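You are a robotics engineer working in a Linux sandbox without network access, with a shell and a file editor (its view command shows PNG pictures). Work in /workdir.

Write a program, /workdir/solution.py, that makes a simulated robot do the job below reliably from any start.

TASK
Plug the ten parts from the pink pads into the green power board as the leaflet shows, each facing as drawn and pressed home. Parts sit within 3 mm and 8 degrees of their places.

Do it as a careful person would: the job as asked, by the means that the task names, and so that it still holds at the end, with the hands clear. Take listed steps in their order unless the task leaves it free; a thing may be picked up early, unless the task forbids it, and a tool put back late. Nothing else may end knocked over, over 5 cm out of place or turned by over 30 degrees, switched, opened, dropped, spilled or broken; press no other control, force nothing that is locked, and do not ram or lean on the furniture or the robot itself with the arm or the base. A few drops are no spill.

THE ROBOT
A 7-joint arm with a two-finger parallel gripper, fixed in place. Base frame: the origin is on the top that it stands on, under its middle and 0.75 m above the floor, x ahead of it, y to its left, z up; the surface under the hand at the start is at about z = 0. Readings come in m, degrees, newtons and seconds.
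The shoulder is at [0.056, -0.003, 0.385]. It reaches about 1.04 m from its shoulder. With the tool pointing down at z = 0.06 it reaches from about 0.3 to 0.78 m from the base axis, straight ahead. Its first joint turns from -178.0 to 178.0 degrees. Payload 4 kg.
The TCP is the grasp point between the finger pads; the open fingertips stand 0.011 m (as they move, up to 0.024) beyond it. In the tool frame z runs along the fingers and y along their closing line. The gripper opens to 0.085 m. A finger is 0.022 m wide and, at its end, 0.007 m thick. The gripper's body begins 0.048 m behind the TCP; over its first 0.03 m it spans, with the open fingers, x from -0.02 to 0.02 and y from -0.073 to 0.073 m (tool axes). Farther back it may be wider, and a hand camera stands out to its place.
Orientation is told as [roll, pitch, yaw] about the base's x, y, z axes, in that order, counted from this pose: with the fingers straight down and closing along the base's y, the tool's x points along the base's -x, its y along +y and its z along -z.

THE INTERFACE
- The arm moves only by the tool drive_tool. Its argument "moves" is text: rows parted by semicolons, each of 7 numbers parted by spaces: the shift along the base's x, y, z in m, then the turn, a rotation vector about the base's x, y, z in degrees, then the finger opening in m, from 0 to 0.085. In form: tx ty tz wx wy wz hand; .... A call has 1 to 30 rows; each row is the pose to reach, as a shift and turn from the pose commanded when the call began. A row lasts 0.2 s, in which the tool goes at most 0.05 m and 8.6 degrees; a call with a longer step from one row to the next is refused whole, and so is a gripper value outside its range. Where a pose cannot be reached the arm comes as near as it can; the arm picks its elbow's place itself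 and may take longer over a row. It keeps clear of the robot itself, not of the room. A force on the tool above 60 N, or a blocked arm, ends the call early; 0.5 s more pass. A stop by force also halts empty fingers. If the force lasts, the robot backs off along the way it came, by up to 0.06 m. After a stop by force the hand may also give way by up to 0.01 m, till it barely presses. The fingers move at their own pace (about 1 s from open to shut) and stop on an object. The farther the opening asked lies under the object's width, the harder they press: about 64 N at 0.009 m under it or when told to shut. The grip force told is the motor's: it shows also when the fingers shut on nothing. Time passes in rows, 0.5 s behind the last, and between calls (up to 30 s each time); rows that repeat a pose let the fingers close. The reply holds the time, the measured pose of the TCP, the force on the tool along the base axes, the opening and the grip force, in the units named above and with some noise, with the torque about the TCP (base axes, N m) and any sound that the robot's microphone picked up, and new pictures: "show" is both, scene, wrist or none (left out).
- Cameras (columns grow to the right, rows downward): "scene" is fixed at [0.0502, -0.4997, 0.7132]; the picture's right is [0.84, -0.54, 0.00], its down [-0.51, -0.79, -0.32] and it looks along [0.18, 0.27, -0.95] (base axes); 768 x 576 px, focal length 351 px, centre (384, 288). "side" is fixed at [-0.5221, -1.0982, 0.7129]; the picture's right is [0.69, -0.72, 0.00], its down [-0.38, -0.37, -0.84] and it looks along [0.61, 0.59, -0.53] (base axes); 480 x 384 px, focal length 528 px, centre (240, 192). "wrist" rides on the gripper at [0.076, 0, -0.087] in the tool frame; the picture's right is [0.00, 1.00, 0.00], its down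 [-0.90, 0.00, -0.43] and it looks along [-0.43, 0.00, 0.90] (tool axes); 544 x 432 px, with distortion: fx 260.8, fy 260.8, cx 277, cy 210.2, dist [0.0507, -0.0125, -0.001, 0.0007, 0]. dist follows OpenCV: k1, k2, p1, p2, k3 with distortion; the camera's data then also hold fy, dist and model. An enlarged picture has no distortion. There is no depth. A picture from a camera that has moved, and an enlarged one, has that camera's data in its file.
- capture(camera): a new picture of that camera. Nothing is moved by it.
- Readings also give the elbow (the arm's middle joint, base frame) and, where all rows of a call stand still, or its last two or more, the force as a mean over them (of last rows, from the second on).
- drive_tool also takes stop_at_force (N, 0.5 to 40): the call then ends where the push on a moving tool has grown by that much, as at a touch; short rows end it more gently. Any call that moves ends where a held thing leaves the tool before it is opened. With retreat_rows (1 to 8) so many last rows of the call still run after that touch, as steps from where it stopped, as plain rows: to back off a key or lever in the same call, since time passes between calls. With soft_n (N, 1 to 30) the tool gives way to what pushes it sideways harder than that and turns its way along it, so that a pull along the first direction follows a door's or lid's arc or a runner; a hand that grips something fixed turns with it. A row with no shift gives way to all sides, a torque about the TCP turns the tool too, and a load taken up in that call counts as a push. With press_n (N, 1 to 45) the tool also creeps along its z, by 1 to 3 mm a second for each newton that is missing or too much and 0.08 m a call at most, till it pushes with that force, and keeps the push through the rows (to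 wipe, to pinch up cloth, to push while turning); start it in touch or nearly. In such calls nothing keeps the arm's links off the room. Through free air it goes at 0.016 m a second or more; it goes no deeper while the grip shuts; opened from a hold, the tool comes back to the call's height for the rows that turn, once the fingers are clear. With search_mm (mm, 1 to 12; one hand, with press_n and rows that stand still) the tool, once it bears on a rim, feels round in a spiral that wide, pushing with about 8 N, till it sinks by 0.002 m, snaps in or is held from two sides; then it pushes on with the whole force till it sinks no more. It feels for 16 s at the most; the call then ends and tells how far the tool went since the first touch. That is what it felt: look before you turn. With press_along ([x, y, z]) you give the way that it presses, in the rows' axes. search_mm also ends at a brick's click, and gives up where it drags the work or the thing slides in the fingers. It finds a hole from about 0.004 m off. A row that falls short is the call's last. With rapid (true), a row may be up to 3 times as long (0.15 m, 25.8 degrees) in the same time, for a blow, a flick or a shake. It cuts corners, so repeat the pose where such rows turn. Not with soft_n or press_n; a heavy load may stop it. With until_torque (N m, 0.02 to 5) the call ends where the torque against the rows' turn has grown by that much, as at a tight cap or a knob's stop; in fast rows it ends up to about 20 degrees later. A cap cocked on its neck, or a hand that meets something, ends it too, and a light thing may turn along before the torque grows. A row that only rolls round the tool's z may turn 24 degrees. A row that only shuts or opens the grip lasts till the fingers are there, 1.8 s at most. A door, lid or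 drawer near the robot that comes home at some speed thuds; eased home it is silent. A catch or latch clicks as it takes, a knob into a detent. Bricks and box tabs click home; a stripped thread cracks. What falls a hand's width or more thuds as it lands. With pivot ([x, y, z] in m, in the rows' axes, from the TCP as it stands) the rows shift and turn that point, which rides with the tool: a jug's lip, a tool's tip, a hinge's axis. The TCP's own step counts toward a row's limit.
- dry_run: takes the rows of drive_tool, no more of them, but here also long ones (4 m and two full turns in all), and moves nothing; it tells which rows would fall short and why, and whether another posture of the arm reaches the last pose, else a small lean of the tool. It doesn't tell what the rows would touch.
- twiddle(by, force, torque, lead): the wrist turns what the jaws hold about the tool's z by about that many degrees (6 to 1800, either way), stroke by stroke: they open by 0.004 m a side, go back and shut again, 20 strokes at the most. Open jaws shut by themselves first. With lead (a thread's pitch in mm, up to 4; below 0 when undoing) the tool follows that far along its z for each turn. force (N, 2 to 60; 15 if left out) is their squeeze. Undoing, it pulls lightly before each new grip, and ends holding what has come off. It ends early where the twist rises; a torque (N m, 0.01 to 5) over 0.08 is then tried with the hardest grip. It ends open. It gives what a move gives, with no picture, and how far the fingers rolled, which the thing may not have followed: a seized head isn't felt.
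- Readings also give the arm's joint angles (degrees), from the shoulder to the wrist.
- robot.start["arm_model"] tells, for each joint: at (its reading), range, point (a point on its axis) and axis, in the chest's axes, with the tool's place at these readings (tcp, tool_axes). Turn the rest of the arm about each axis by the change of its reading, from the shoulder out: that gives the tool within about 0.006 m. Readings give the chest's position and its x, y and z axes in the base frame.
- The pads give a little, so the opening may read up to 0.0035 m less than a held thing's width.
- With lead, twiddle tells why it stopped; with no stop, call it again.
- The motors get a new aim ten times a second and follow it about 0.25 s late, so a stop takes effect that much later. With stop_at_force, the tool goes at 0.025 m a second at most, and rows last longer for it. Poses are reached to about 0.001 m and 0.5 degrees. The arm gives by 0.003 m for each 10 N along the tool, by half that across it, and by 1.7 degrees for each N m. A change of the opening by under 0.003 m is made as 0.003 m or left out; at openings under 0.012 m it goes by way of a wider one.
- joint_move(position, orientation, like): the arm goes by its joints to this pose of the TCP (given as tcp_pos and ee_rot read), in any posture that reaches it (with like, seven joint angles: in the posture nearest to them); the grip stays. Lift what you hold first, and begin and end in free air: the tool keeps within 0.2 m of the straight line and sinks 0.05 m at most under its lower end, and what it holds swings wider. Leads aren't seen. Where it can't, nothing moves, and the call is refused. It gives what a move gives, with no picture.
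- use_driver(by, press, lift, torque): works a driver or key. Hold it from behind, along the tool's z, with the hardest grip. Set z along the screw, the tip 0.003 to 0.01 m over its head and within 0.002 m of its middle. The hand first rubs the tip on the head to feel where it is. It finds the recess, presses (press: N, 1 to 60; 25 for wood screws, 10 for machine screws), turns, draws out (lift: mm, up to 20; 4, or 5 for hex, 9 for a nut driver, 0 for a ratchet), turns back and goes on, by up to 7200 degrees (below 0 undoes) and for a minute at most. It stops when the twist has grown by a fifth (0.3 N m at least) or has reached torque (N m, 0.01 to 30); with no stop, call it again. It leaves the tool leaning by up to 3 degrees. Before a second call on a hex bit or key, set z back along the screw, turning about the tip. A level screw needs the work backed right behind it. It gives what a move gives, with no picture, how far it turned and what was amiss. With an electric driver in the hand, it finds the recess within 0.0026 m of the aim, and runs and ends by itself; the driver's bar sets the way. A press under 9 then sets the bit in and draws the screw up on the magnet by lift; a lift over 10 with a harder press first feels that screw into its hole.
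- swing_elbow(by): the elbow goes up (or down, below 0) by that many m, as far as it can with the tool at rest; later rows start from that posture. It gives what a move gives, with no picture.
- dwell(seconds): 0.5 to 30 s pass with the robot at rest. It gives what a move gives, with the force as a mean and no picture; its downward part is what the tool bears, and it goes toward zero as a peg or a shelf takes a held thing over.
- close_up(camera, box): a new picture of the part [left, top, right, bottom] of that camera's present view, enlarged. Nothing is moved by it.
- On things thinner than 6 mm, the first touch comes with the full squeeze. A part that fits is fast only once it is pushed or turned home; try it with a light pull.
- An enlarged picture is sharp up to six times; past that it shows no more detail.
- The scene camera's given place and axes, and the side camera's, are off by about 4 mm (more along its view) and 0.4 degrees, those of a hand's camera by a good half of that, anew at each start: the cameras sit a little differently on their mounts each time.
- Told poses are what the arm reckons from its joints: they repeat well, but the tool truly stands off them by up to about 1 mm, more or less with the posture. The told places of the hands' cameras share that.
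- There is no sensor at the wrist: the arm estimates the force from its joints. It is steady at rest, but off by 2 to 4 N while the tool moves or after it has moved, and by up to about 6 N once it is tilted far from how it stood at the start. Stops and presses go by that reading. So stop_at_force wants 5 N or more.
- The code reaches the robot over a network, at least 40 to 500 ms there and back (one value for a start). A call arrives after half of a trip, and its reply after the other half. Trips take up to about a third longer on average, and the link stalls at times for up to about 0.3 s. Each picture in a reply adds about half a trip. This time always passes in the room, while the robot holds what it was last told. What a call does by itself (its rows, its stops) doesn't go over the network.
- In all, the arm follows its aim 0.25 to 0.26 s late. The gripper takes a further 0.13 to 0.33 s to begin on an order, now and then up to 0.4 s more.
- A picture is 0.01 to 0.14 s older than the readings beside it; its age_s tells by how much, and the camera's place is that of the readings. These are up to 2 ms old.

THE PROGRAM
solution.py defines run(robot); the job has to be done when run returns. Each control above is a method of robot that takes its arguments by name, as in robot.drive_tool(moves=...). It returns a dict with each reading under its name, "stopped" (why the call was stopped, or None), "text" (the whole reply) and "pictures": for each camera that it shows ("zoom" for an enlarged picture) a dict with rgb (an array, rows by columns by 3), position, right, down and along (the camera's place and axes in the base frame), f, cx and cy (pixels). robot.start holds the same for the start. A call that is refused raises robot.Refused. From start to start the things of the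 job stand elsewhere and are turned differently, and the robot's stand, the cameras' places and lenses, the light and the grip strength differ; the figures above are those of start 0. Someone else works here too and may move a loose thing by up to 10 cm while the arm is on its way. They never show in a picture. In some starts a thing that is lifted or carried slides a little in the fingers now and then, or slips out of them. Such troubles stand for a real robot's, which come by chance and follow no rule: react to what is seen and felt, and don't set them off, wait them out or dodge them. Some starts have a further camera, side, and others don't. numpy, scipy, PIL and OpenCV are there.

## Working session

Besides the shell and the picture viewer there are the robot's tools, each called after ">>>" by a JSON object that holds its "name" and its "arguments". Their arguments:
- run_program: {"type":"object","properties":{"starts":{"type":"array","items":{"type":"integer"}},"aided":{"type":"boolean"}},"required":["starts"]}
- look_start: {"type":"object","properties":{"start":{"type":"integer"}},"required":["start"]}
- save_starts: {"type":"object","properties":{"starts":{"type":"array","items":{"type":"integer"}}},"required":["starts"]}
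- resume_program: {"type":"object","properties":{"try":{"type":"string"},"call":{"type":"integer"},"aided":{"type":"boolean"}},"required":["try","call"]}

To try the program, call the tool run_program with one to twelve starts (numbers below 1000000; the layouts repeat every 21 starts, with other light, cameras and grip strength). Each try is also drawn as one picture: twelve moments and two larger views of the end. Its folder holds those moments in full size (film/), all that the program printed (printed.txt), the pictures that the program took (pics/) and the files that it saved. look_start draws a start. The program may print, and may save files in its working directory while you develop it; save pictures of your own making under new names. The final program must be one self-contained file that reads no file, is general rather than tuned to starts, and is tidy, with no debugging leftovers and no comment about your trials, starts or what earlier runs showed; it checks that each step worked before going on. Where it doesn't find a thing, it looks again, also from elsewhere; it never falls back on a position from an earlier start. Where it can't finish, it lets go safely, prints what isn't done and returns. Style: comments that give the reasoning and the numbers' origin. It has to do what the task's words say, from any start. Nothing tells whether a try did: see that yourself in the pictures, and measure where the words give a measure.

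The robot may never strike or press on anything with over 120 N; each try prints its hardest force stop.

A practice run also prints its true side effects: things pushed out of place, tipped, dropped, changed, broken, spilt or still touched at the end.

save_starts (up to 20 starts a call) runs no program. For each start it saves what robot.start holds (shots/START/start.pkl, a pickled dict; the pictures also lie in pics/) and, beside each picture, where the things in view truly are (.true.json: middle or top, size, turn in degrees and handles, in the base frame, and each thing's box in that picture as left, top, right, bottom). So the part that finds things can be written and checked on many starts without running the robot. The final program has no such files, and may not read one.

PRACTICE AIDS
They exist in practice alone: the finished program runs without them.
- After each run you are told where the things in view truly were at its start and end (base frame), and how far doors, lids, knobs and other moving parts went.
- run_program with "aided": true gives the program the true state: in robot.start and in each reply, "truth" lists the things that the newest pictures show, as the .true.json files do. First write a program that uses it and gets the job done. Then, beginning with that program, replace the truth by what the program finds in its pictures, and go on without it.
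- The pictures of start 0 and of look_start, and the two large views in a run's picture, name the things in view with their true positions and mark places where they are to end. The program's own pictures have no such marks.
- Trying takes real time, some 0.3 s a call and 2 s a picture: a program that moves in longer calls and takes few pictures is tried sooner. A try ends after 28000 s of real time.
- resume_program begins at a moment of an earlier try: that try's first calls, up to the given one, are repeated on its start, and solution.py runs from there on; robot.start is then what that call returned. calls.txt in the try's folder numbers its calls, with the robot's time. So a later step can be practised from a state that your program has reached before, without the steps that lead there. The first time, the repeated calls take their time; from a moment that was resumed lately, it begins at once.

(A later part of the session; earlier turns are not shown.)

```bash
cd /workdir && cp -r src keep/src_060 && cat src/j_job.py
```

```text
# ----------------------------------------------------------------------------
# The job
# ----------------------------------------------------------------------------

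TOUCH = 7.0  # N; the force reading is off by up to 4 N while the tool moves
HARDEST = 47.0  # N; push fits take 45 at the most, and the robot stops by itself at 60


class Job:
    """held is the pose, in the tool's axes, of the part in the grasp; gripped is where it last came to sit."""

    def __init__(self, robot):
        self.arm = Arm(robot)
        self.bench = Bench(self.arm)
        self.part = self.grasp = self.held = self.gripped = self.edges = None

    def load(self):
        return solids() if self.held is None else placed(self.held, self.part.kind.solids)

    def in_view(self):
        """The shapes that hide things from the hand camera: the fingers and what they hold."""
        fingers = [box(*np.c_[middle - half, middle + half], "black") for *_, middle, half in hand(self.arm.gap)[:6]]
        held = [] if self.held is None else [(self.part.kind.shape, self.arm.T @ self.held)]
        return [(Shape(fingers, pitch=50), self.arm.T)] + held

    def screens(self):
        """These, and the parts that stand on the board and the pads."""
        return self.in_view() + [(kind.shape, T) for kind, T in self.bench.placed_parts(None)]

    def hover(self, tool):
        """Travel to a pose over this one."""
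        # A pose that was planned near a limit may lie just beyond it once measured; the limits have that to spare.
        steps = np.diag([4, 4, 4, 0.015, 0.015, 0.015])
        for step in (np.zeros(6), *steps, *-steps):
            q = hover_posture(self.bench, nudged(tool, step), self.arm.q)
            q = None if q is None else self.arm.joints.follow(q, shift(HOVER * way_out(tool)) @ tool)
            if q is not None:
                return self.arm.travel(q, self.bench.obstacles(), self.load())
        raise Mishap("the place is out of reach")

    def lower(self, way, pace=1.0):
        """Move on slowly by that vector; tells whether nothing was touched."""
        return self.arm.glide(shift(way) @ self.arm.aim, pace, stop_at_force=TOUCH)

    def rise(self, way):
        """Start slowly, since pins may still be in their holes."""
        self.arm.glide(shift(10 * unit(way)) @ self.arm.T, 3)
        self.arm.glide(shift(way - 10 * unit(way)) @ self.arm.aim, 10)

    def let_go(self):
        self.part.T, self.held = self.arm.T @ self.held, None
        self.arm.grip(self.grasp.opening)
        self.rise(HOVER * way_out(self.arm.T))

    def pick(self, grasp):
        """Take the part by this grasp and lift it."""
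        arm, part, kind = self.arm, self.part, self.part.kind
        arm.grip(grasp.opening)
        self.hover(part.T @ grasp.G)
        # A last look shows that the part is still there, and takes out this posture's own error.
        view = arm.look(carry(part.T, kind.shape.middle), 3 * kind.radius)
        for reaches in ((1.5, 1, 0.6), (3, 1.5, 1, 0.6)):  # the wider search may slip by the pitch of the pins
            T, share = fit(kind.shape, part.T, [view], reaches, (part.T, trust((0.5, 0.5, 0.2), 1)),
                           self.bench.shapes(part) + self.in_view())
            if share > 0.4:
                break
        else:
            raise Mishap(f"the {part.name} is not where it was")
        tool, out = T @ grasp.G, way_out(T @ grasp.G)
        reached = arm.glide(shift(18 * out) @ tool, 5, stop_at_force=TOUCH)
        if reached:
            arm.settle(shift(18 * out) @ tool)
            reached = self.lower(-18 * out, 1.5) or (arm.T[:3, 3] - tool[:3, 3]) @ out < 1.2
        if not reached:
            self.rise(HOVER * out)
            raise Mishap(f"the fingers met something over the {part.name}")
        if not arm.stopped:
            arm.settle(tool, [out])
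        arm.grip(0)
        # The fingers centre the part and square it to their faces; only the rest of their miss remains.
        miss = difference(inv(tool) @ arm.T, np.eye(4)) * [1, 0, 1, 0, 1, 0]
        self.held = self.gripped = inv(grasp.G @ nudged(np.eye(4), miss))
        self.grasp, self.edges, part.T = grasp, np.nan, None
        if not self.holding():
            self.let_go()
            raise Mishap(f"the fingers did not close on the {part.name} as they should")
        with contextlib.suppress(Unseen):  # it cannot have slid yet, so later pictures are held against this one
            self.watch_part()
        self.draw_out()

    def comes_free(self, shape, where, height):
        """Lift the held part a little; tells whether the pad or board that its pins were in stayed behind.

        These are so light that they would come along before the force reading showed it.
        """
        pins = (self.arm.T @ self.held)[:3, 3]
        self.arm.glide(shift(height * EZ) @ self.arm.aim, 2)
        view, others = self.arm.look(pins, 220), self.screens()
        lift = (self.arm.T @ self.held)[2, 3] - pins[2]
        _, stayed = fit(shape, where, [view], (4, 2, 1), (where, LEVEL), others)
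        now, share = max((fit(shape, S, [view], (8, 4, 2, 1), (S, trust(3, 6)), others)
                          for S in (where, shift(0.9 * lift * EZ) @ where)), key=lambda found: found[1])
        # A fit that is free to lean meets up to a tenth more of the edges by chance, but not at the full height.
        rise = carry(now @ inv(where), pins)[2] - pins[2]
        return rise < 0.5 * lift or share < stayed + (0.02 if rise > 0.75 * lift else 0.12)

    def draw_out(self):
        """Lift the part. Pins that lean in a seat or a socket jam there, so it is set upright first."""
        arm, bench, T = self.arm, self.bench, self.arm.T @ self.held
        holes = [(pad.shape, where, seat) for pad, where in bench.pads for _, seat in pad.seats]
        holes += [(BOARD, bench.board, socket.home) for socket in SOCKETS]
        shape, where, hole = min(holes, key=lambda h: np.linalg.norm((h[1] @ h[2] - T)[:3, 3]))
        if np.linalg.norm((where @ hole - T)[:3, 3]) > 6 or slant(T[:3, 2]) > 12:
            return self.rise(LIFT * EZ)
        pins, upright = carry(T, -3 * EZ), turn(np.cross(T[:3, 2], EZ), slant(T[:3, 2]))
        start, aside = arm.T, np.cross(where[:3, 3] - pins, EZ)
        for lean in (0, 2, -2, 4, -4):
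            arm.glide(about(pins, turn(aside, lean) @ upright) @ start, 2)
            if self.comes_free(shape, where, 15):
                return self.rise((LIFT - 15) * EZ)
        arm.glide(start, 2)
        self.let_go()
        raise Mishap(f"the {self.part.name} sticks where it is")

    def holding(self):
        """The pads give by up to 3.5 mm."""
        return self.arm.squeeze > 5 and max(self.grasp.width - 3.8, 1) < self.arm.gap < self.grasp.width + 1.5

    def cross_edges(self, view, screens):
        """How far the picture's edges lie off those of the held part that run across it; nan where there are none."""
        shape, T = self.part.kind.shape, self.arm.T @ self.held
        found, edges = Matches(shape, T, view, 1.0, screens), np.full(len(shape.core), np.nan)
        gap, _, met = found.gaps(T, 0.3)
        edges[found.index] = np.where((met > 0.3) & (np.abs(found.normal[:, 1]) > 0.7), gap, np.nan)
        return edges

    def watch_part(self, pushed=False):
        """Measure how the part sits in the fingers now.

        One picture tells its distance to 1 mm only, so each fit is tied to a way in which the part can have
        got there: it stayed, it slid along the fingers, or it was driven up or tipped between the pads.
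        """
        arm, kind = self.arm, self.part.kind
        if not self.holding():
            raise Slipped(f"the {self.part.name} is no longer in the fingers")
        T, last = arm.T @ self.gripped, arm.T @ self.held
        screens = self.in_view()[:1] + [(pad.shape, where) for pad, where in self.bench.pads]
        middle = carry(T, kind.shape.middle)
        view = arm.look(middle, 3 * kind.radius + 10)
        evidence = [Evidence(view, self.bench.balance, middle, kind.radius + 5, screens)]
        _, y, z = arm.T[:3, :3].T
        patch = carry(arm.T, (fingertip(arm.gap) - self.grasp.bite / 2) * EZ)
        slide, lift = np.r_[z, 0, 0, 0], np.r_[way_out(arm.T), 0, 0, 0]
        tip = np.radians(np.r_[np.cross(y, T[:3, 3] - patch), y])
        sight = np.r_[unit(middle - view.T[:3, 3]), 0, 0, 0]
        scatter = np.diag([0.4] * 3 + [np.radians(0.6)] * 3) - 0.35 * np.outer(sight, sight)

        def tried(S, *ways):
            spread = np.vstack(ways)
            return Sighting(kind, evidence, S, screens, (S, np.linalg.inv(spread.T @ spread)))

        def merit(found):
            # A pose must not gain by turning its faint edges out of sight.
            now, before = (Matches(kind.shape, S, view, 0.6, screens).length.sum() + 5 for S in (found.T, T))
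            step = difference(found.T @ shift(kind.body), T @ shift(kind.body))
            return (found.share * min(now / before, 1) + 0.3 * found.match
                    - 0.01 * np.linalg.norm(step[:3]) - 0.3 * np.linalg.norm(step[3:]))

        def best(favourite, others, margin):
            return max(favourite, *others, key=lambda found: merit(found) + margin * (found is favourite))

        found = stayed = tried(T, scatter)
        # All these ways move the part up or down in the picture, while other light leaves over 40 % of its edges put.
        known = np.isfinite(self.edges).sum()
        if (np.abs(self.cross_edges(view, screens) - self.edges) < 0.1).sum() <= 0.4 * known:
            slides = np.arange(0, self.grasp.bite + 2.5, 2)
            if known and not pushed:  # held against the last picture, a slide shows to 0.2 mm
                near, *farther = (tried(nudged(last, mm * slide), 0.4 * scatter, 1.5 * slide) for mm in slides)
                slid = best(near, farther, 0.06)
                if (slid.T - last)[:3, 3] @ z > 0.75:
                    found = best(slid, [stayed], 0.08)
            others = [tried(nudged(T, mm * slide), scatter, 1.5 * slide, 3 * tip) for mm in slides]
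            others += [tried(nudged(T, mm * lift + degrees * tip), scatter, 1.5 * lift, 4 * tip)
                       for mm in (0, 2.5, 5) for degrees in (-20, -10, 0, 10, 20) if pushed]
            found = best(found, others, 0 if pushed else 0.2)  # without a push a part seldom tips
            if found.share < 0.35:
                raise Unseen(f"the {self.part.name} does not show in the fingers as it should")
        self.held = inv(arm.T) @ found.T
        self.edges = self.cross_edges(view, screens)
        if found is not stayed:
            self.gripped = self.held

    def watch(self, shape, T, place):
        """Measure the board or a pad around a place on it, from where the hand is; both are loose and may move."""
        view = self.arm.look(place, 190)
        for reaches in ((2, 1.2, 0.6), (8, 5, 3, 1.5, 0.6)):
            now, share = fit(shape, T, [view], reaches, (T, LEVEL), self.screens())
            if share > 0.35:
                return now
        raise Moved(f"the {'board' if shape is BOARD else 'pad'} is not where it was")

    def watch_board(self):
        board = levelled(self.bench.board, PCB_TOP)
        self.bench.move_board(self.watch(BOARD, board, carry(board, self.part.socket.home[:3, 3])))

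    def height(self):
        """How far the held part is above home."""
        return self.bench.off_home(self.part, self.arm.T @ self.held)[0][2]

    def is_on_rim(self, force):
        """Pins in their holes sink by 1 mm under a light push. On the rim they don't, or the part tips over."""
        if force > 20:
            with contextlib.suppress(Unseen):
                self.watch_part(pushed=True)
        depth, lean = self.part.kind.plug_length - self.height(), slant((self.arm.T @ self.held)[:3, 2])
        return force > np.interp(depth, (0.2, 0.6, 1.1), (10, 15, HARDEST)) or lean > 7

    def push(self, lowest, idle):
        """Push down in steps of about 5 N until the part snaps in or the tool is at its lowest, then ease off.

        Tells the force, counted from the idle reading.
        """
        arm, force = self.arm, 0
        arm.snapped = False
        while not (arm.snapped or force > HARDEST or arm.T[2, 3] < lowest):
            if not arm.glide(shift(-2.4 * EZ) @ arm.aim, 1.2):
                break
            force = arm.force[2] - idle
            if self.held is not None and not arm.snapped and self.is_on_rim(force):
                break
        for _ in range(3):
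            if arm.T[2, 3] - arm.aim[2, 3] > 1.2:
                arm.glide(shift((arm.T[2, 3] - arm.aim[2, 3]) * EZ) @ arm.aim, 3)
        self.part.snapped = arm.snapped
        return force

    def approaches(self, home, watch):
        """Hold the pins just over their holes, a little differently each time, and yield the tool's pose for home.

        watch measures from where the hand is, and tells the part's home anew.
        """
        arm, length = self.arm, self.part.kind.plug_length
        self.watch_part()
        self.hover(home @ inv(self.held))
        home = watch()
        self.watch_part()
        arm.glide(shift((length + 8) * EZ) @ home @ inv(self.held), 5, stop_at_force=TOUCH)
        # The holes catch pins that are up to 0.8 mm off. One camera tells least well how far things
        # are, so after a miss try nearer and farther first.
        for along, across in ((0, 0), (0, 0), (0.8, 0), (-0.8, 0), (0, 0.8), (0, -0.8), (1.6, 0), (-1.6, 0)):
            home = watch()
            self.watch_part()
            tool = home @ inv(self.held)
            # An overlap of under 1 mm may be the camera's error.
            if clearance(placed(tool, hand(self.grasp.width)), self.bench.things())[0] < -1:
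                raise Mishap(f"the {self.part.name} has slid too far in the fingers")
            sight = unit((arm.T[:3, :3] @ (CAMERA[:3, 3] - 24 * EZ)) * [1, 1, 0])
            over = shift(along * sight + across * np.cross(EZ, sight) + (length + 1.8) * EZ) @ tool
            if arm.glide(over, 2.4, stop_at_force=TOUCH):
                arm.settle(over, point=carry(self.held, -length * EZ))
                yield tool
            else:
                arm.glide(shift(8 * EZ) @ arm.T, 2)
        raise Mishap(f"the pins of the {self.part.name} do not find their holes")

    def insert(self, facing):
        """Bring the held part's pins into the socket, push it home and let go."""
        arm, bench, part, length = self.arm, self.bench, self.part, self.part.kind.plug_length

        def watch():
            self.watch_board()
            return bench.board @ part.socket.home @ facing

        in_vain = 0
        for tool in self.approaches(bench.board @ part.socket.home @ facing, watch):
            force = self.push(tool[2, 3] - 3, arm.force[2])
            if part.snapped:
                return self.let_go()
            with contextlib.suppress(Mishap):  # the hand must not go anywhere before the part is known to be free
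                self.watch_part(pushed=True)
            # A part that is in its holes but takes more than the grip can push is left there to be pressed.
            upright = slant((arm.T @ self.held)[:3, 2]) < 6 and not part.kind.topples
            if force > 25 and upright and 1.5 < self.height() < length - 1:
                return self.let_go()
            pushed = arm.aim
            if not self.comes_free(BOARD, bench.board, np.clip(length + 8 - self.height(), 10, 16)):
                arm.glide(pushed, 2)  # it is fast, though no snap was heard
                return self.let_go()
            in_vain += force > HARDEST - 7
            if in_vain == 3:  # then it cannot sit in the fingers as it seems to
                raise Mishap(f"the {part.name} does not go in")

    def stand(self, seat):
        """Stand the held part in a seat, which takes no force, and let go."""
        arm, length = self.arm, self.part.kind.plug_length
        pad, where = min(self.bench.pads, key=lambda pad: np.linalg.norm((pad[1] - seat)[:3, 3]))

        def watch():
            return self.watch(pad.shape, where, seat[:3, 3]) @ inv(where) @ seat

        for tool in self.approaches(seat, watch):
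            self.lower((tool[2, 3] + 0.5 - arm.aim[2, 3]) * EZ)
            self.watch_part(pushed=True)
            T = arm.T @ self.held
            if T[2, 3] - seat[2, 3] < length / 2 and np.linalg.norm(carry(inv(seat) @ T, -length * EZ)[:2]) < 2.5:
                return self.let_go()
            arm.glide(shift(10 * EZ) @ arm.T, 2)

    def press(self):
        """Press a part that stands in its socket home with the closed fingertips."""
        arm, bench, part = self.arm, self.bench, self.part
        options = []
        for yaw in (90, 270, 0, 180):  # the seam between the fingers had better cross the part's long top edges
            R = turn(EZ, yaw) @ TOOL_DOWN
            G = part.socket.home @ pose(R, part.kind.crown + fingertip(0) * EZ)
            if clearance(placed(bench.board @ G, hand(0)), bench.things(part))[0] > MARGIN:
                options.append((arm.joints.best(bench.board @ G, arm.q)[1] + 2 * (yaw % 180 == 0), G))
        if not options:
            raise Mishap(f"the fingers find no room on the {part.name}")
        G = min(options, key=lambda option: option[0])[1]
        # A flat part that leans has the pins of its high end on the rim; a drag towards its low end frees them.
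        drag = 3 * unit(part.T[:3, 2] * [1, 1, 0]) * (slant(part.T[:3, 2]) > 3 and part.kind.crown[2] < 10)
        arm.grip(0)
        self.hover(bench.board @ G)
        self.watch_board()
        arm.settle(shift(18 * EZ) @ bench.board @ G)
        idle = arm.force[2]
        self.lower(-18 * EZ)
        arm.glide(shift(drag - 2 * EZ) @ arm.aim, 1)
        self.push((bench.board @ G)[2, 3] - 3, idle)
        self.rise(HOVER * EZ)

    def put_down(self, place):
        """Lower the held part to a pose, or until it touches, and let go."""
        self.hover(place @ inv(self.held))
        with contextlib.suppress(Unseen):
            self.watch_part()
        over = shift(8 * EZ) @ place @ inv(self.held)
        if not self.arm.glide(over, 5, stop_at_force=TOUCH):
            self.rise(HOVER * EZ)
            raise Mishap(f"something lies where the {self.part.name} was to go")
        self.arm.settle(over)
        self.lower(-12 * EZ)
        self.let_go()

    def shove(self, tool, run, stroke):
        """Slide the part along with the shut fingertips behind it."""
        arm, out = self.arm, way_out(tool)
        arm.grip(0)
        self.hover(tool)
        if self.lower(-HOVER * out, 2.5):
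            arm.settle(tool, [out])
            before = arm.T
            self.lower(stroke + run * unit(stroke), 2)
            self.part.T = shift(unit(stroke) * max(np.linalg.norm((arm.T - before)[:3, 3]) - run, 0)) @ self.part.T
            arm.glide(shift(-1.5 * unit(stroke) + 3 * out) @ arm.T, 2)
        self.rise(HOVER * out)

    def drag(self, tool, opening, stroke, twist):
        """Slide the part along with the fingertips pressed on its top."""
        arm = self.arm
        arm.grip(opening)
        self.hover(tool)
        self.lower(-(HOVER + 4.5) * EZ)
        if abs(arm.T[2, 3] - tool[2, 3]) < 3:  # the tips rest on the part, not on something else or on nothing
            before = arm.T
            arm.glide(shift(-2 * EZ) @ before, 1)  # about 5 N: the part follows, and the board or pad stays
            lag = 1.5 * unit(stroke)  # the arm and the pads give by that much before the part moves
            arm.glide(slid(self.part, stroke + lag, twist) @ arm.aim, 1.5, stop_at_force=2 * TOUCH)
            self.part.T = arm.T @ inv(before) @ self.part.T
        self.rise(HOVER * EZ)

    def make_room(self):
        """Slide a hemmed-in part to where the fingers get round it, or else set a neighbour farther off."""
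        bench, part, place = self.bench, self.part, self.part.T[:3, 3]
        holds = list(fingerholds(bench, part))
        for stroke, twist in ways_to_room(bench, part):
            shoved = twist is None
            start = shoving_pose(bench, part, stroke) if shoved else dragging_pose(bench, part, holds, stroke, twist)
            if start is not None:
                part.shoves.append((place, unit(stroke)))
                return self.shove(*start, stroke) if shoved else self.drag(*start, stroke, twist)
        loose = [other for other in bench.parts if other is not part and not other.home and other.T is not None]
        for other in sorted(loose, key=lambda other: np.linalg.norm(other.T[:3, 3] - place)):
            if np.linalg.norm(other.T[:3, 3] - place) < 60 and bench.inspect(other):
                goals = [Site(bench, other, shift(fall * EZ) @ T) for T, fall in stopovers(bench, other)
                         if np.linalg.norm(T[:3, 3] - place) > 90]
                _, grasp, goal = choose_grasp(Site(bench, other, other.T), goals)
                if grasp:
                    self.part = other
                    self.pick(grasp)
                    return self.put_down(goal.T)
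        raise Lost(f"the fingers find no room at the {part.name}")

    def set_aside(self, put, places):
        """Put the held part in the first of these places that its grasp allows and that proves to be free."""
        tried = []
        for place in places:
            # Fingers that are shut have nothing between them.
            if self.held is None or self.arm.gap < 1 or len(tried) == 3:
                return
            tool = place @ inv(self.held)
            if (all(np.linalg.norm((place - other)[:2, 3]) > 25 for other in tried) and slant(-tool[:3, 2]) < STEEPEST
                    and clearance(placed(tool, self.grasp.solids), self.bench.obstacles())[0] > 0
                    and hover_posture(self.bench, tool) is not None):
                tried.append(place)
                with contextlib.suppress(Mishap):
                    put(place)

    def recover(self):
        """Free the hand and get it clear, whatever went wrong: into a seat, onto a pad, or else straight down."""
        arm, bench, part = self.arm, self.bench, self.part
        arm.aim = arm.T
        if self.held is not None:
            if arm.T[2, 3] < 110:  # its pins may be in their holes
                with contextlib.suppress(Mishap):
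                    self.rise(20 * EZ)
            rests = [*resting_poses(part.kind), shift(part.kind.plug_length * EZ)]
            self.set_aside(self.stand, free_seats(bench, part))
            self.set_aside(self.put_down, (T for rest in rests for T in free_places(bench, part, rest)))
        if self.held is not None and arm.gap >= 1:
            with contextlib.suppress(Mishap):
                self.lower(-arm.T[2, 3] * EZ, 5)
                self.let_go()
        if self.held is not None:
            part.last, self.held = arm.T[:3, 3], None
        with contextlib.suppress(Mishap):
            if arm.T[2, 3] < 110:
                self.rise(HOVER * way_out(arm.T))

    def carry_in(self):
        """Take the part from where it is seen to its socket, or to where it is better to grasp."""
        bench, part = self.bench, self.part
        grasp, goal = plan(bench, part)
        if grasp is None:
            return self.make_room()
        facing = inv(bench.board @ part.socket.home) @ goal.T
        self.pick(grasp)
        if not goal.pushed:
            return self.stand(goal.T) if goal.threaded else self.put_down(goal.T)
        try:
            self.insert(facing)
        except Moved:
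            self.rise(HOVER * EZ)
            bench.find_board(bench.overviews((-80, 80), self.load()), self.load())
            self.insert(facing)

    def plug_in(self, part, rounds):
        """Work on a part until it is home. Each round begins by looking where it is and how it lies."""
        bench, presses, losses = self.bench, 0, 0
        for _ in range(rounds):
            self.part = part
            try:
                bench.locate(part)
                tips, lean, twist = bench.off_home(part, part.T)
                if np.linalg.norm(tips) < 1.5 and lean < 5 and twist < 5 and (part.snapped or presses):
                    part.home = True
                    return
                in_holes = np.linalg.norm(tips[:2]) < 2.5 and tips[2] < part.kind.plug_length + 3
                if in_holes and lean < 25 and twist < 10 and presses < 2:
                    presses += 1
                    self.press()
                else:
                    presses, part.snapped = 0, False
                    self.carry_in()
                if part.snapped:
                    self.watch_board()
                    part.home = bench.shows_home(part, [self.arm.look(part.T[:3, 3], 4 * part.kind.radius)])
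                    if part.home:
                        return
            except (Mishap, ValueError, cv2.error) as mishap:  # the last two come from pictures that show nothing
                losses += isinstance(mishap, Lost)
                if losses == 2:
                    return print(mishap)
                print(f"{mishap}; looking again")
                self.recover()
                bench.doubt = True

    def check(self):
        """Look the whole board over from two sides; a part that does not show at home is open again."""
        bench = self.bench
        bench.find_board(bench.overviews((-80, 80)))
        views = bench.views(bench.board[:3, 3], 230, 240, 2)
        for part in bench.parts:
            if part.home and not bench.shows_home(part, views):
                part.T, part.home = bench.board @ part.socket.home, False

    def work(self):
        """Find the things, plug the parts in, check them all, and go over what is still open."""
        bench = self.bench
        for _ in range(3):
            try:
                bench.survey()
                break
            except Mishap as mishap:
                print(f"{mishap}; looking again")
                bench.row = None
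        else:
            return
        # To keep the leaflet's order, a part gets many rounds before the next has its turn.
        for rounds in (24, 8, 8):
            for part in bench.parts:
                if not part.home:
                    self.plug_in(part, rounds)
            with contextlib.suppress(Mishap):
                self.check()
            if all(part.home for part in bench.parts):
                return


def run(robot):
    """Do the job, leave the hand free and clear, and tell what is not done."""
    job = Job(robot)
    try:
        job.work()
    except Exception as error:  # whatever it is, the hand still has to let go
        print(f"Stopped by {error!r}")
    job.recover()
    missing = [part.name for part in job.bench.parts if not part.home]
    print("Not plugged in: " + ", ".join(missing) if missing else "All ten parts are plugged in.")
```

```bash
cd /workdir && cat src/a_geom.py src/a_space.py src/d_models.py
```

```text
"""Plug the ten parts from the pink pads into the green power board.

The board, the pads and the parts are modelled as coloured boxes. Their colours find them in the hand
camera's pictures, and fitting the boxes' edges gives their poses to a few tenths of a millimetre.
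For each part, in the leaflet's order, the program

  1. looks from close by where it is and how it lies,
  2. chooses a grasp that has room both there and at the socket; a part that lies badly is first put
     down another way, and one that is hemmed in is first slid free,
  3. measures how it sits in the fingers and where the socket is, and pushes its pins in until it snaps,
  4. lets go and checks in a picture that it is home.

Whatever goes wrong leads back to step 1. At the end the whole board is looked over once more.
"""

import contextlib
import functools
import itertools

import cv2
import numpy as np
from scipy.ndimage import gaussian_filter
from scipy.optimize import least_squares
from scipy.spatial import ConvexHull
from scipy.spatial.transform import Rotation

# ----------------------------------------------------------------------------
# Poses: 4 x 4 matrices, in mm
# ----------------------------------------------------------------------------

EX, EY, EZ = np.eye(3)


def pose(R=np.eye(3), p=(0, 0, 0)):
    T = np.eye(4)
    T[:3, :3], T[:3, 3] = R, p
    return T


def shift(p):
    return pose(p=p)


def unit(v):
    return v / np.maximum(np.linalg.norm(v, axis=-1, keepdims=True), 1e-9)


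def turn(axis, degrees):
    return Rotation.from_rotvec(unit(np.asarray(axis, float)) * np.radians(degrees)).as_matrix()


def about(point, R):
    """The move that turns by R about a point."""
    return pose(R, point - R @ point)


def rotvec(R):
    return Rotation.from_matrix(R).as_rotvec()


def angle(R):
    return np.degrees(np.arccos(np.clip((np.trace(R[:3, :3]) - 1) / 2, -1, 1)))


def inv(T):
    return pose(T[:3, :3].T, -T[:3, :3].T @ T[:3, 3])


def carry(T, points):
    return np.asarray(points, float) @ T[:3, :3].T + T[:3, 3]


def nudged(T, step):
    """T shifted by step[:3] and turned about its own origin by step[3:] (radians, outer axes)."""
    return pose(Rotation.from_rotvec(step[3:]).as_matrix() @ T[:3, :3], T[:3, 3] + step[:3])


def difference(T, T0):
    """The step that nudges T0 to T."""
    return np.r_[T[:3, 3] - T0[:3, 3], rotvec(T[:3, :3] @ T0[:3, :3].T)]


def trust(mm, degrees):
    """The inverse covariance of a pose that is good to so much along, and about, each axis."""
    return np.diag(1 / np.r_[np.broadcast_to(mm, 3), np.radians(np.broadcast_to(degrees, 3))] ** 2)


def heading(v):
    return np.degrees(np.arctan2(v[1], v[0]))


def slant(v):
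    """Degrees between a direction and straight up."""
    return np.degrees(np.arccos(np.clip(unit(v)[2], -1, 1)))


def levelled(T, z):
    return pose(turn(EZ, heading(T[:3, 0])), (*T[:2, 3], z))


def squared_up(R):
    """The rotation nearest to axes that were told with few digits."""
    return Rotation.from_matrix(R).as_matrix()


# ----------------------------------------------------------------------------
# Solids: turned boxes, as arrays of (three axes, middle, half sizes), for clearances
# ----------------------------------------------------------------------------

def span(middle, length):
    return middle - length / 2, middle + length / 2


def solids(*spans):
    """Unturned solids, each from its three spans."""
    spans = np.sort(np.array(spans, float).reshape(-1, 3, 2), axis=2)
    return np.concatenate([np.tile(np.eye(3), (len(spans), 1, 1)), spans.mean(2)[:, None],
                           np.ptp(spans, axis=2)[:, None] / 2], axis=1)


def placed(T, boxes):
    boxes = boxes.copy()
    boxes[:, :4] = boxes[:, :4] @ T[:3, :3].T
    boxes[:, 3] += T[:3, 3]
    return boxes


def clearance(A, B, shifts=np.zeros((1, 3)), enough=12.0):
    """Least gap between the solids A, moved by each shift, and the solids B; below 0 they overlap.

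    The gap is the widest along the 15 axes that can part two boxes, and is told up to `enough`.
    """
    middle = shifts.mean(0)
    apart = A[:, None, 3] + middle - B[None, :, 3]
    outside = np.maximum(np.abs(np.einsum("abk,bik->abi", apart, B[:, :3])) - B[:, 4], 0)
    radius = np.linalg.norm(A[:, 4], axis=1) + np.linalg.norm(shifts - middle, axis=1).max()
    i, j = np.nonzero(np.linalg.norm(outside, axis=2) < radius[:, None] + enough)
    a, b = A[i], B[j]
    crossed = unit(np.cross(a[:, :3, None], b[:, None, :3]).reshape(-1, 9, 3))
    axes = np.concatenate([a[:, :3], b[:, :3], crossed], axis=1)
    depth = sum((np.abs(axes @ c[:, :3].transpose(0, 2, 1)) * c[:, None, 4]).sum(2) for c in (a, b))
    depth[np.linalg.norm(axes, axis=2) < 0.5] = np.inf
    offsets, least = axes @ (a[:, 3] - b[:, 3])[..., None], np.full(len(shifts), float(enough))
    batch = 5000 // len(shifts) + 1  # so many pairs at a time keep the arrays under a megabyte
    for first in range(0, len(axes), batch):
        some = np.s_[first:first + batch]
        gaps = np.abs(offsets[some] + axes[some] @ shifts.T) - depth[some, :, None]
        least = np.minimum(least, gaps.max(1).min(0))
    return least


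def fingertip(gap):
    """How far the tips stand beyond the TCP: each finger swings on a link 57.5 mm long."""
    return np.sqrt(57.5 ** 2 - (gap / 2 - 5.5) ** 2) - 33.3


def hand(gap):
    """Fingers, links, body, cable box, camera, vision module and wrist, in the tool frame.

    The sizes are read off square-on pictures; all but the fingers have about 4 mm to spare.
    """
    tip, y = fingertip(gap), gap / 2
    fingers = [spans for s in (1, -1) for spans in (
        ((-11, 11), (s * y, s * (y + 7.4)), (tip - 38, tip)),
        ((-8, 8), (s * (y + 7), s * (y + 14)), (tip - 44, tip - 6)),
        ((-15, 15), (s * (y + 1), s * (y + 34)), (tip - 56, tip - 43)))]
    return solids(*fingers,
                  ((-23, 23), span(0, 2 * min(y + 49, 78)), (tip - 72, tip - 55)),
                  ((-24, 24), span(0, 132 + 0.3 * gap), (-104, tip - 70)),
                  ((-43, 43), (-46, 46), (-150, -99)),
                  ((-58, -28), (-24, 24), (-135, -81)),
                  ((60, 101), (-19, 19), (-130, -80)),
                  ((0, 88), (-54, 54), (-185, -128)),
                  ((-49, 49), (-49, 49), (-358, -150)))


# ----------------------------------------------------------------------------
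# The things of the job. All sizes are measured from enlarged pictures.
# ----------------------------------------------------------------------------

PITCH = 2.54  # of the pin headers
PCB_TOP, PAD_TOP, SEAT_TOP = 22.0, 6.0, 17.0  # above the bench


def pin_row(count, y):
    return [box(span(0, count * PITCH), span(y, 2.5), (0, 2.5), "black", 0.1)] + [
        box(span((i - (count - 1) / 2) * PITCH, 0.64), span(y, 0.64), (-6, 0), "gold") for i in range(count)]


class Kind:
    """A kind of part, in the axes that it has on the board and from the face that meets its socket.

    holds are the blocks that the fingers may close on, each with its axis and a cost. Gripping along
    the length is best: the part cannot tip on its pins, and the camera sees its broad side. crown
    is where a finger presses it home; tells are the colours by which it is first noticed.
    """

    def __init__(self, name, boxes, holds, crown, tells, reversible=False):
        self.name, self.shape, self.crown, self.tells = name, Shape(boxes), np.array(crown, float), tells
        self.holds = [(axis, np.array(block, float), cost) for axis, block, cost in holds]
        self.turns = [np.eye(4), pose(turn(EZ, 180))][:1 + reversible]
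        self.plug_length = -self.shape.lo[:, 2].min()
        self.radius = np.linalg.norm(self.shape.size) / 2
        volumes = (self.shape.hi - self.shape.lo).prod(1)
        self.body = volumes @ (self.shape.hi + self.shape.lo) / 2 / volumes.sum()  # about its centre of mass
        # For clearances, all the pins count as one block.
        lo, hi = self.shape.lo[self.shape.solid], self.shape.hi[self.shape.solid]
        pins = hi[:, 2] <= 0
        self.solids = solids(*np.dstack([lo[~pins], hi[~pins]]), np.c_[lo[pins].min(0), hi[pins].max(0)])
        self.topples = self.solids[-1, 4, 1] < 1  # with its pins in one line, it stands only when it is home


CONTROLLER = Kind("controller", pin_row(15, 7.62) + pin_row(15, -7.62) + [
    box((-22, 22), (-9, 9), (2.5, 4.1), "navy", 0.2),
    box((-23.6, -15.5), (-4.55, 4.55), (4.1, 8.0), "yellow", 0.6),
    box((-13.5, -10.5), (-2, 2), (4.1, 6.1), "white", 0.1),
    box((-8.5, -3.5), (-2.5, 2.5), (4.1, 5.1), "black", 0.1),
    box((-0.5, 16.5), (-6, 6), (4.1, 7.0), "metal", 0.2)],
    holds=[(0, ((-23.7, 22), (-4, 4), (2.5, 4.1)), 0), (0, ((-22, 22), (-9, 9), (2.5, 4.1)), 2),
           (1, ((-21, 21), (-9, 9), (0, 4.1)), 3)],
    crown=(1, 0, 7), tells=("navy", "yellow"))

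DISPLAY = Kind("display", pin_row(7, 11.5) + pin_row(4, -11.5) + [
    box((-17, 17), (-14, 14), (2.5, 4.1), "white", 0.2),
    box((-15.5, 15.5), (-12, 8), (4.1, 8.0), "black", 0.3),
    box((-9, 9), (9.3, 12.75), (4.1, 5.25), "yellow", 0.2)],
    holds=[(0, ((-17, 17), (-14, 14), (2.5, 4.1)), 0), (1, ((-17, 17), (-14, 14), (2.5, 4.1)), 0.5)],
    crown=(0, 0, 8), tells=("black", "white", "yellow"))

DRIVER = Kind("driver", pin_row(8, 6.35) + pin_row(8, -6.35) + [
    box((-10.2, 10.2), (-7.8, 7.8), (2.5, 4.1), "purple", 0.2),
    box((-9.9, -5.4), (-4.5, 4.5), (4.1, 7.6), "yellow", 0.4)] + [
    box((-3.5, 7.5), span(2.57 * i, 1.05), (4.1, 14.9), "metal") for i in range(-2, 3)],
    holds=[(1, ((-3.5, 7.5), (-5.7, 5.7), (4.1, 14.9)), 0), (0, ((-3.5, 7.5), (-5.7, 5.7), (4.1, 14.9)), 0.3),
           (0, ((-10.2, 10.2), (-7.8, 7.8), (0, 4.1)), 0.3), (1, ((-8, 8), (-7.8, 7.8), (0, 4.1)), 0.5)],
    crown=(2, 0, 14.9), tells=("purple", "yellow"))

RADIO = Kind("radio", pin_row(6, 0) + [
    box((-10, 10), (0, 1.6), (2.5, 32.7), "teal", 0.2),
    box((-7.55, 7.55), (-3, 0), (6.3, 21.2), "metal", 0.2)],
    holds=[(0, ((-10, 10), (0, 1.6), (8, 28)), 0), (1, ((-7.5, 7.5), (-3, 1.6), (6.3, 21.2)), 2),
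           (0, ((-7.55, 7.55), (-3, 0), (6.3, 21.2)), 3)],
    crown=(0, 0.8, 32.7), tells=("teal",))

RELAY = Kind("relay", [
    box((-10.85, 10.85), (-7.4, 7.4), (0, 24), "black", 0.7),
    box((-10.5, -6.4), (-7.62, 7.62), (13.8, 24.1), "white", 0.1),
    box((-6.4, -5.2), (-5.5, 5.5), (24, 24), "white"),
    box((-5.2, 9.5), (-4, 4), (24, 24), "text")] + [
    box(span(-7, 0.85), span(y, 3.7), (-8.1, 0), "metal") for y in (-3, 3)] + [
    box(span(x, 3.7), span(0, 0.85), (-8.1, 0), "metal") for x in (1, 6)],
    holds=[(1, ((-8, 8), (-7.5, 7.5), (3, 21)), 0), (0, ((-10.85, 10.85), (-5, 5), (3, 21)), 0),
           (2, ((-7, 7), (-2, 2), (-8, 24)), 3)],
    crown=(0, 0, 24), tells=("black", "white"))


def fuse(colour):
    return Kind(f"{colour} fuse", [
        box((-9.27, 9.27), (-1.9, 1.9), (0, 10), colour, 0.4),
        box((-9.55, 9.55), (-2.6, 2.6), (10, 12.6), colour, 0.4)] + [
        box(span(x, 5.3), span(0, 0.65), (-6.5, 0), "metal") for x in (-4.65, 4.65)],
        holds=[(0, ((-9.55, 9.55), (-2, 2), (3, 12.5)), 0), (1, ((-7, 7), (-2.6, 2.6), (3, 12.5)), 3),
               (2, ((-7, 7), (-0.4, 0.4), (-6.3, 12.5)), 3)],
        crown=(0, 0, 12.5), tells=(colour,), reversible=True)


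BLUE_FUSE, RED_FUSE = fuse("blue"), fuse("red")

PLUG = Kind("terminal plug", [
    box((-10.45, 10.45), (-6.45, 6.45), (0, 15), "green", 0.6),
    box((-9.5, 9.5), (-3, 3), (-7, 0), "green", 0.3)] + [
    box(span(i * PITCH, 3.4), (-6.45, -6.45), (3.65, 8.85), "black") for i in (-3, -1, 1, 3)] + [
    box(span(i * PITCH, 3.6), span(1.7, 3.6), (15, 15), "text") for i in (-3, -1, 1, 3)],
    holds=[(0, ((-10.4, 10.4), (-5, 5), (2, 14)), 0), (1, ((-8, 8), (-6.5, 6.5), (2, 14)), 0),
           (2, ((-7, 7), (-3, 3), (-7, 15)), 1)],
    crown=(0, 0, 15), tells=("green",))


class Socket:
    """A place on the board, in the board's axes: x to the reader's right, y away, z up from the PCB."""

    def __init__(self, label, kind, x, y, outline, boxes, tint="board"):
        self.label, self.kind = label, kind
        self.home = shift((x, y, max(hi[2] for _, hi, _, _ in boxes)))
        (w, h), line = np.subtract(outline, (0.2, 0.35)), 0.7
        boxes = boxes + [box(span(0, w + line), span(0, h + line), (0, 0), "white"),
                         box(span(0, w - line), span(0, h - line), (0, 0), tint)]
        self.boxes = [(lo + (x, y, 0), hi + (x, y, 0), *rest) for lo, hi, *rest in boxes]


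def headers(*rows):
    return [box(span(0, count * PITCH + 0.9), span(y, 3.25), (0, 8.5), "black", 0.1) for count, y in rows]


RELAY_BASE = [box(span(0, 22.2), span(0, 15.1), (0, 9), "grey", 0.5),
              box(span(-7, 1.5), span(0, 11), (9, 9), "black"), box(span(3.5, 10), span(0, 1.5), (9, 9), "black")]
FUSE_HOLDER = [box(span(0, 20), span(0, 6.2), (0, 9), "black", 0.3)] + [
    box(span(x, 6.9), span(0, 1.85), (9, 9), "yellow") for x in (-4.6, 4.6)]
WELL = [b for s in (1, -1) for b in (box(span(0, 19.5), span(4.05 * s, 1.6), (0, 9), "green", 0.1),
                                     box(span(10.55 * s, 1.6), span(0, 9.7), (0, 9), "green", 0.1))]

# In the leaflet's order; the fuses share a step. The parts' axes are chosen so that each faces as drawn
# when they match the board's: yellow and white ends to the left, the display's yellow strip away from
# the reader, the radio's shield and the plug's wire holes towards the reader.
SOCKETS = [Socket("MCU", CONTROLLER, -62, 30, (48, 23), headers((15, 7.62), (15, -7.62))),
           Socket("DISPLAY", DISPLAY, -62, -28, (38, 32), headers((7, 11.5), (4, -11.5))),
           Socket("DRIVE A", DRIVER, -8, 32, (26, 21), headers((8, 6.35), (8, -6.35))),
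           Socket("DRIVE B", DRIVER, -8, -28, (26, 21), headers((8, 6.35), (8, -6.35))),
           Socket("RADIO", RADIO, 34, 44, (24, 10), headers((6, 0))),
           Socket("RELAY 1", RELAY, 34, 2, (26, 19), RELAY_BASE),
           Socket("RELAY 2", RELAY, 34, -40, (26, 19), RELAY_BASE),
           Socket("10 A", RED_FUSE, 78, 42, (26, 12), FUSE_HOLDER, "red"),
           Socket("15 A", BLUE_FUSE, 78, 4, (26, 12), FUSE_HOLDER, "blue"),
           Socket("POWER", PLUG, 78, -40, (26, 15), WELL)]

BOARD = Shape([box(span(0, 200), span(0, 124), (-1.6, 0), "board"),
               box(span(0, 215.6), span(0, 137.6), (-PCB_TOP, -14.4), "black", 0.3)]
              + [b for socket in SOCKETS for b in socket.boxes], pitch=2.0)


class Pad:
    """A pink pad. Each seat is a block that holds one part upright: its kind, place and turn."""

    SLAB = Shape([box(span(0, 150), span(0, 160), (0, PAD_TOP), "pink", 0.3)], pitch=3)
    SEAT_SIZES = {CONTROLLER: (41, 18.5), DISPLAY: (24, 27.1), DRIVER: (22, 16.9), RADIO: (18.2, 6.6),
                  RELAY: (22, 15), BLUE_FUSE: (20, 5.8), RED_FUSE: (20, 5.8), PLUG: (24, 10.9)}

    def __init__(self, *seats):
        self.seats = [(kind, pose(turn(EZ, yaw), (x, y, SEAT_TOP))) for kind, x, y, yaw in seats]
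        boxes = list(self.SLAB.boxes)
        for kind, T in self.seats:
            w, h = np.abs(T[:2, :2]) @ self.SEAT_SIZES[kind]
            boxes.append(box(span(T[0, 3], w), span(T[1, 3], h), (PAD_TOP, SEAT_TOP), "pink", 0.2))
            if kind is RADIO:  # it would topple without the prop under its shield
                boxes.append(box(span(T[0, 3], 15), span(T[1, 3] - 2.25, 2.1), (SEAT_TOP, SEAT_TOP + 6.3), "pink"))
        self.shape = Shape(boxes, pitch=1.5)


PADS = [Pad((CONTROLLER, -32.4, 52.1, 0), (DISPLAY, 42.1, 48.1, 90), (DRIVER, -42, -2, 90),
            (DRIVER, 42.2, -8, 0), (RADIO, 0, -55.3, 0)),
        Pad((RELAY, -42.2, 50.3, 0), (RELAY, 42.2, 50.3, 90), (BLUE_FUSE, -42.1, -3.9, 90),
            (RED_FUSE, 42.1, -3.9, 0), (PLUG, 0, -55.1, 0))]
```

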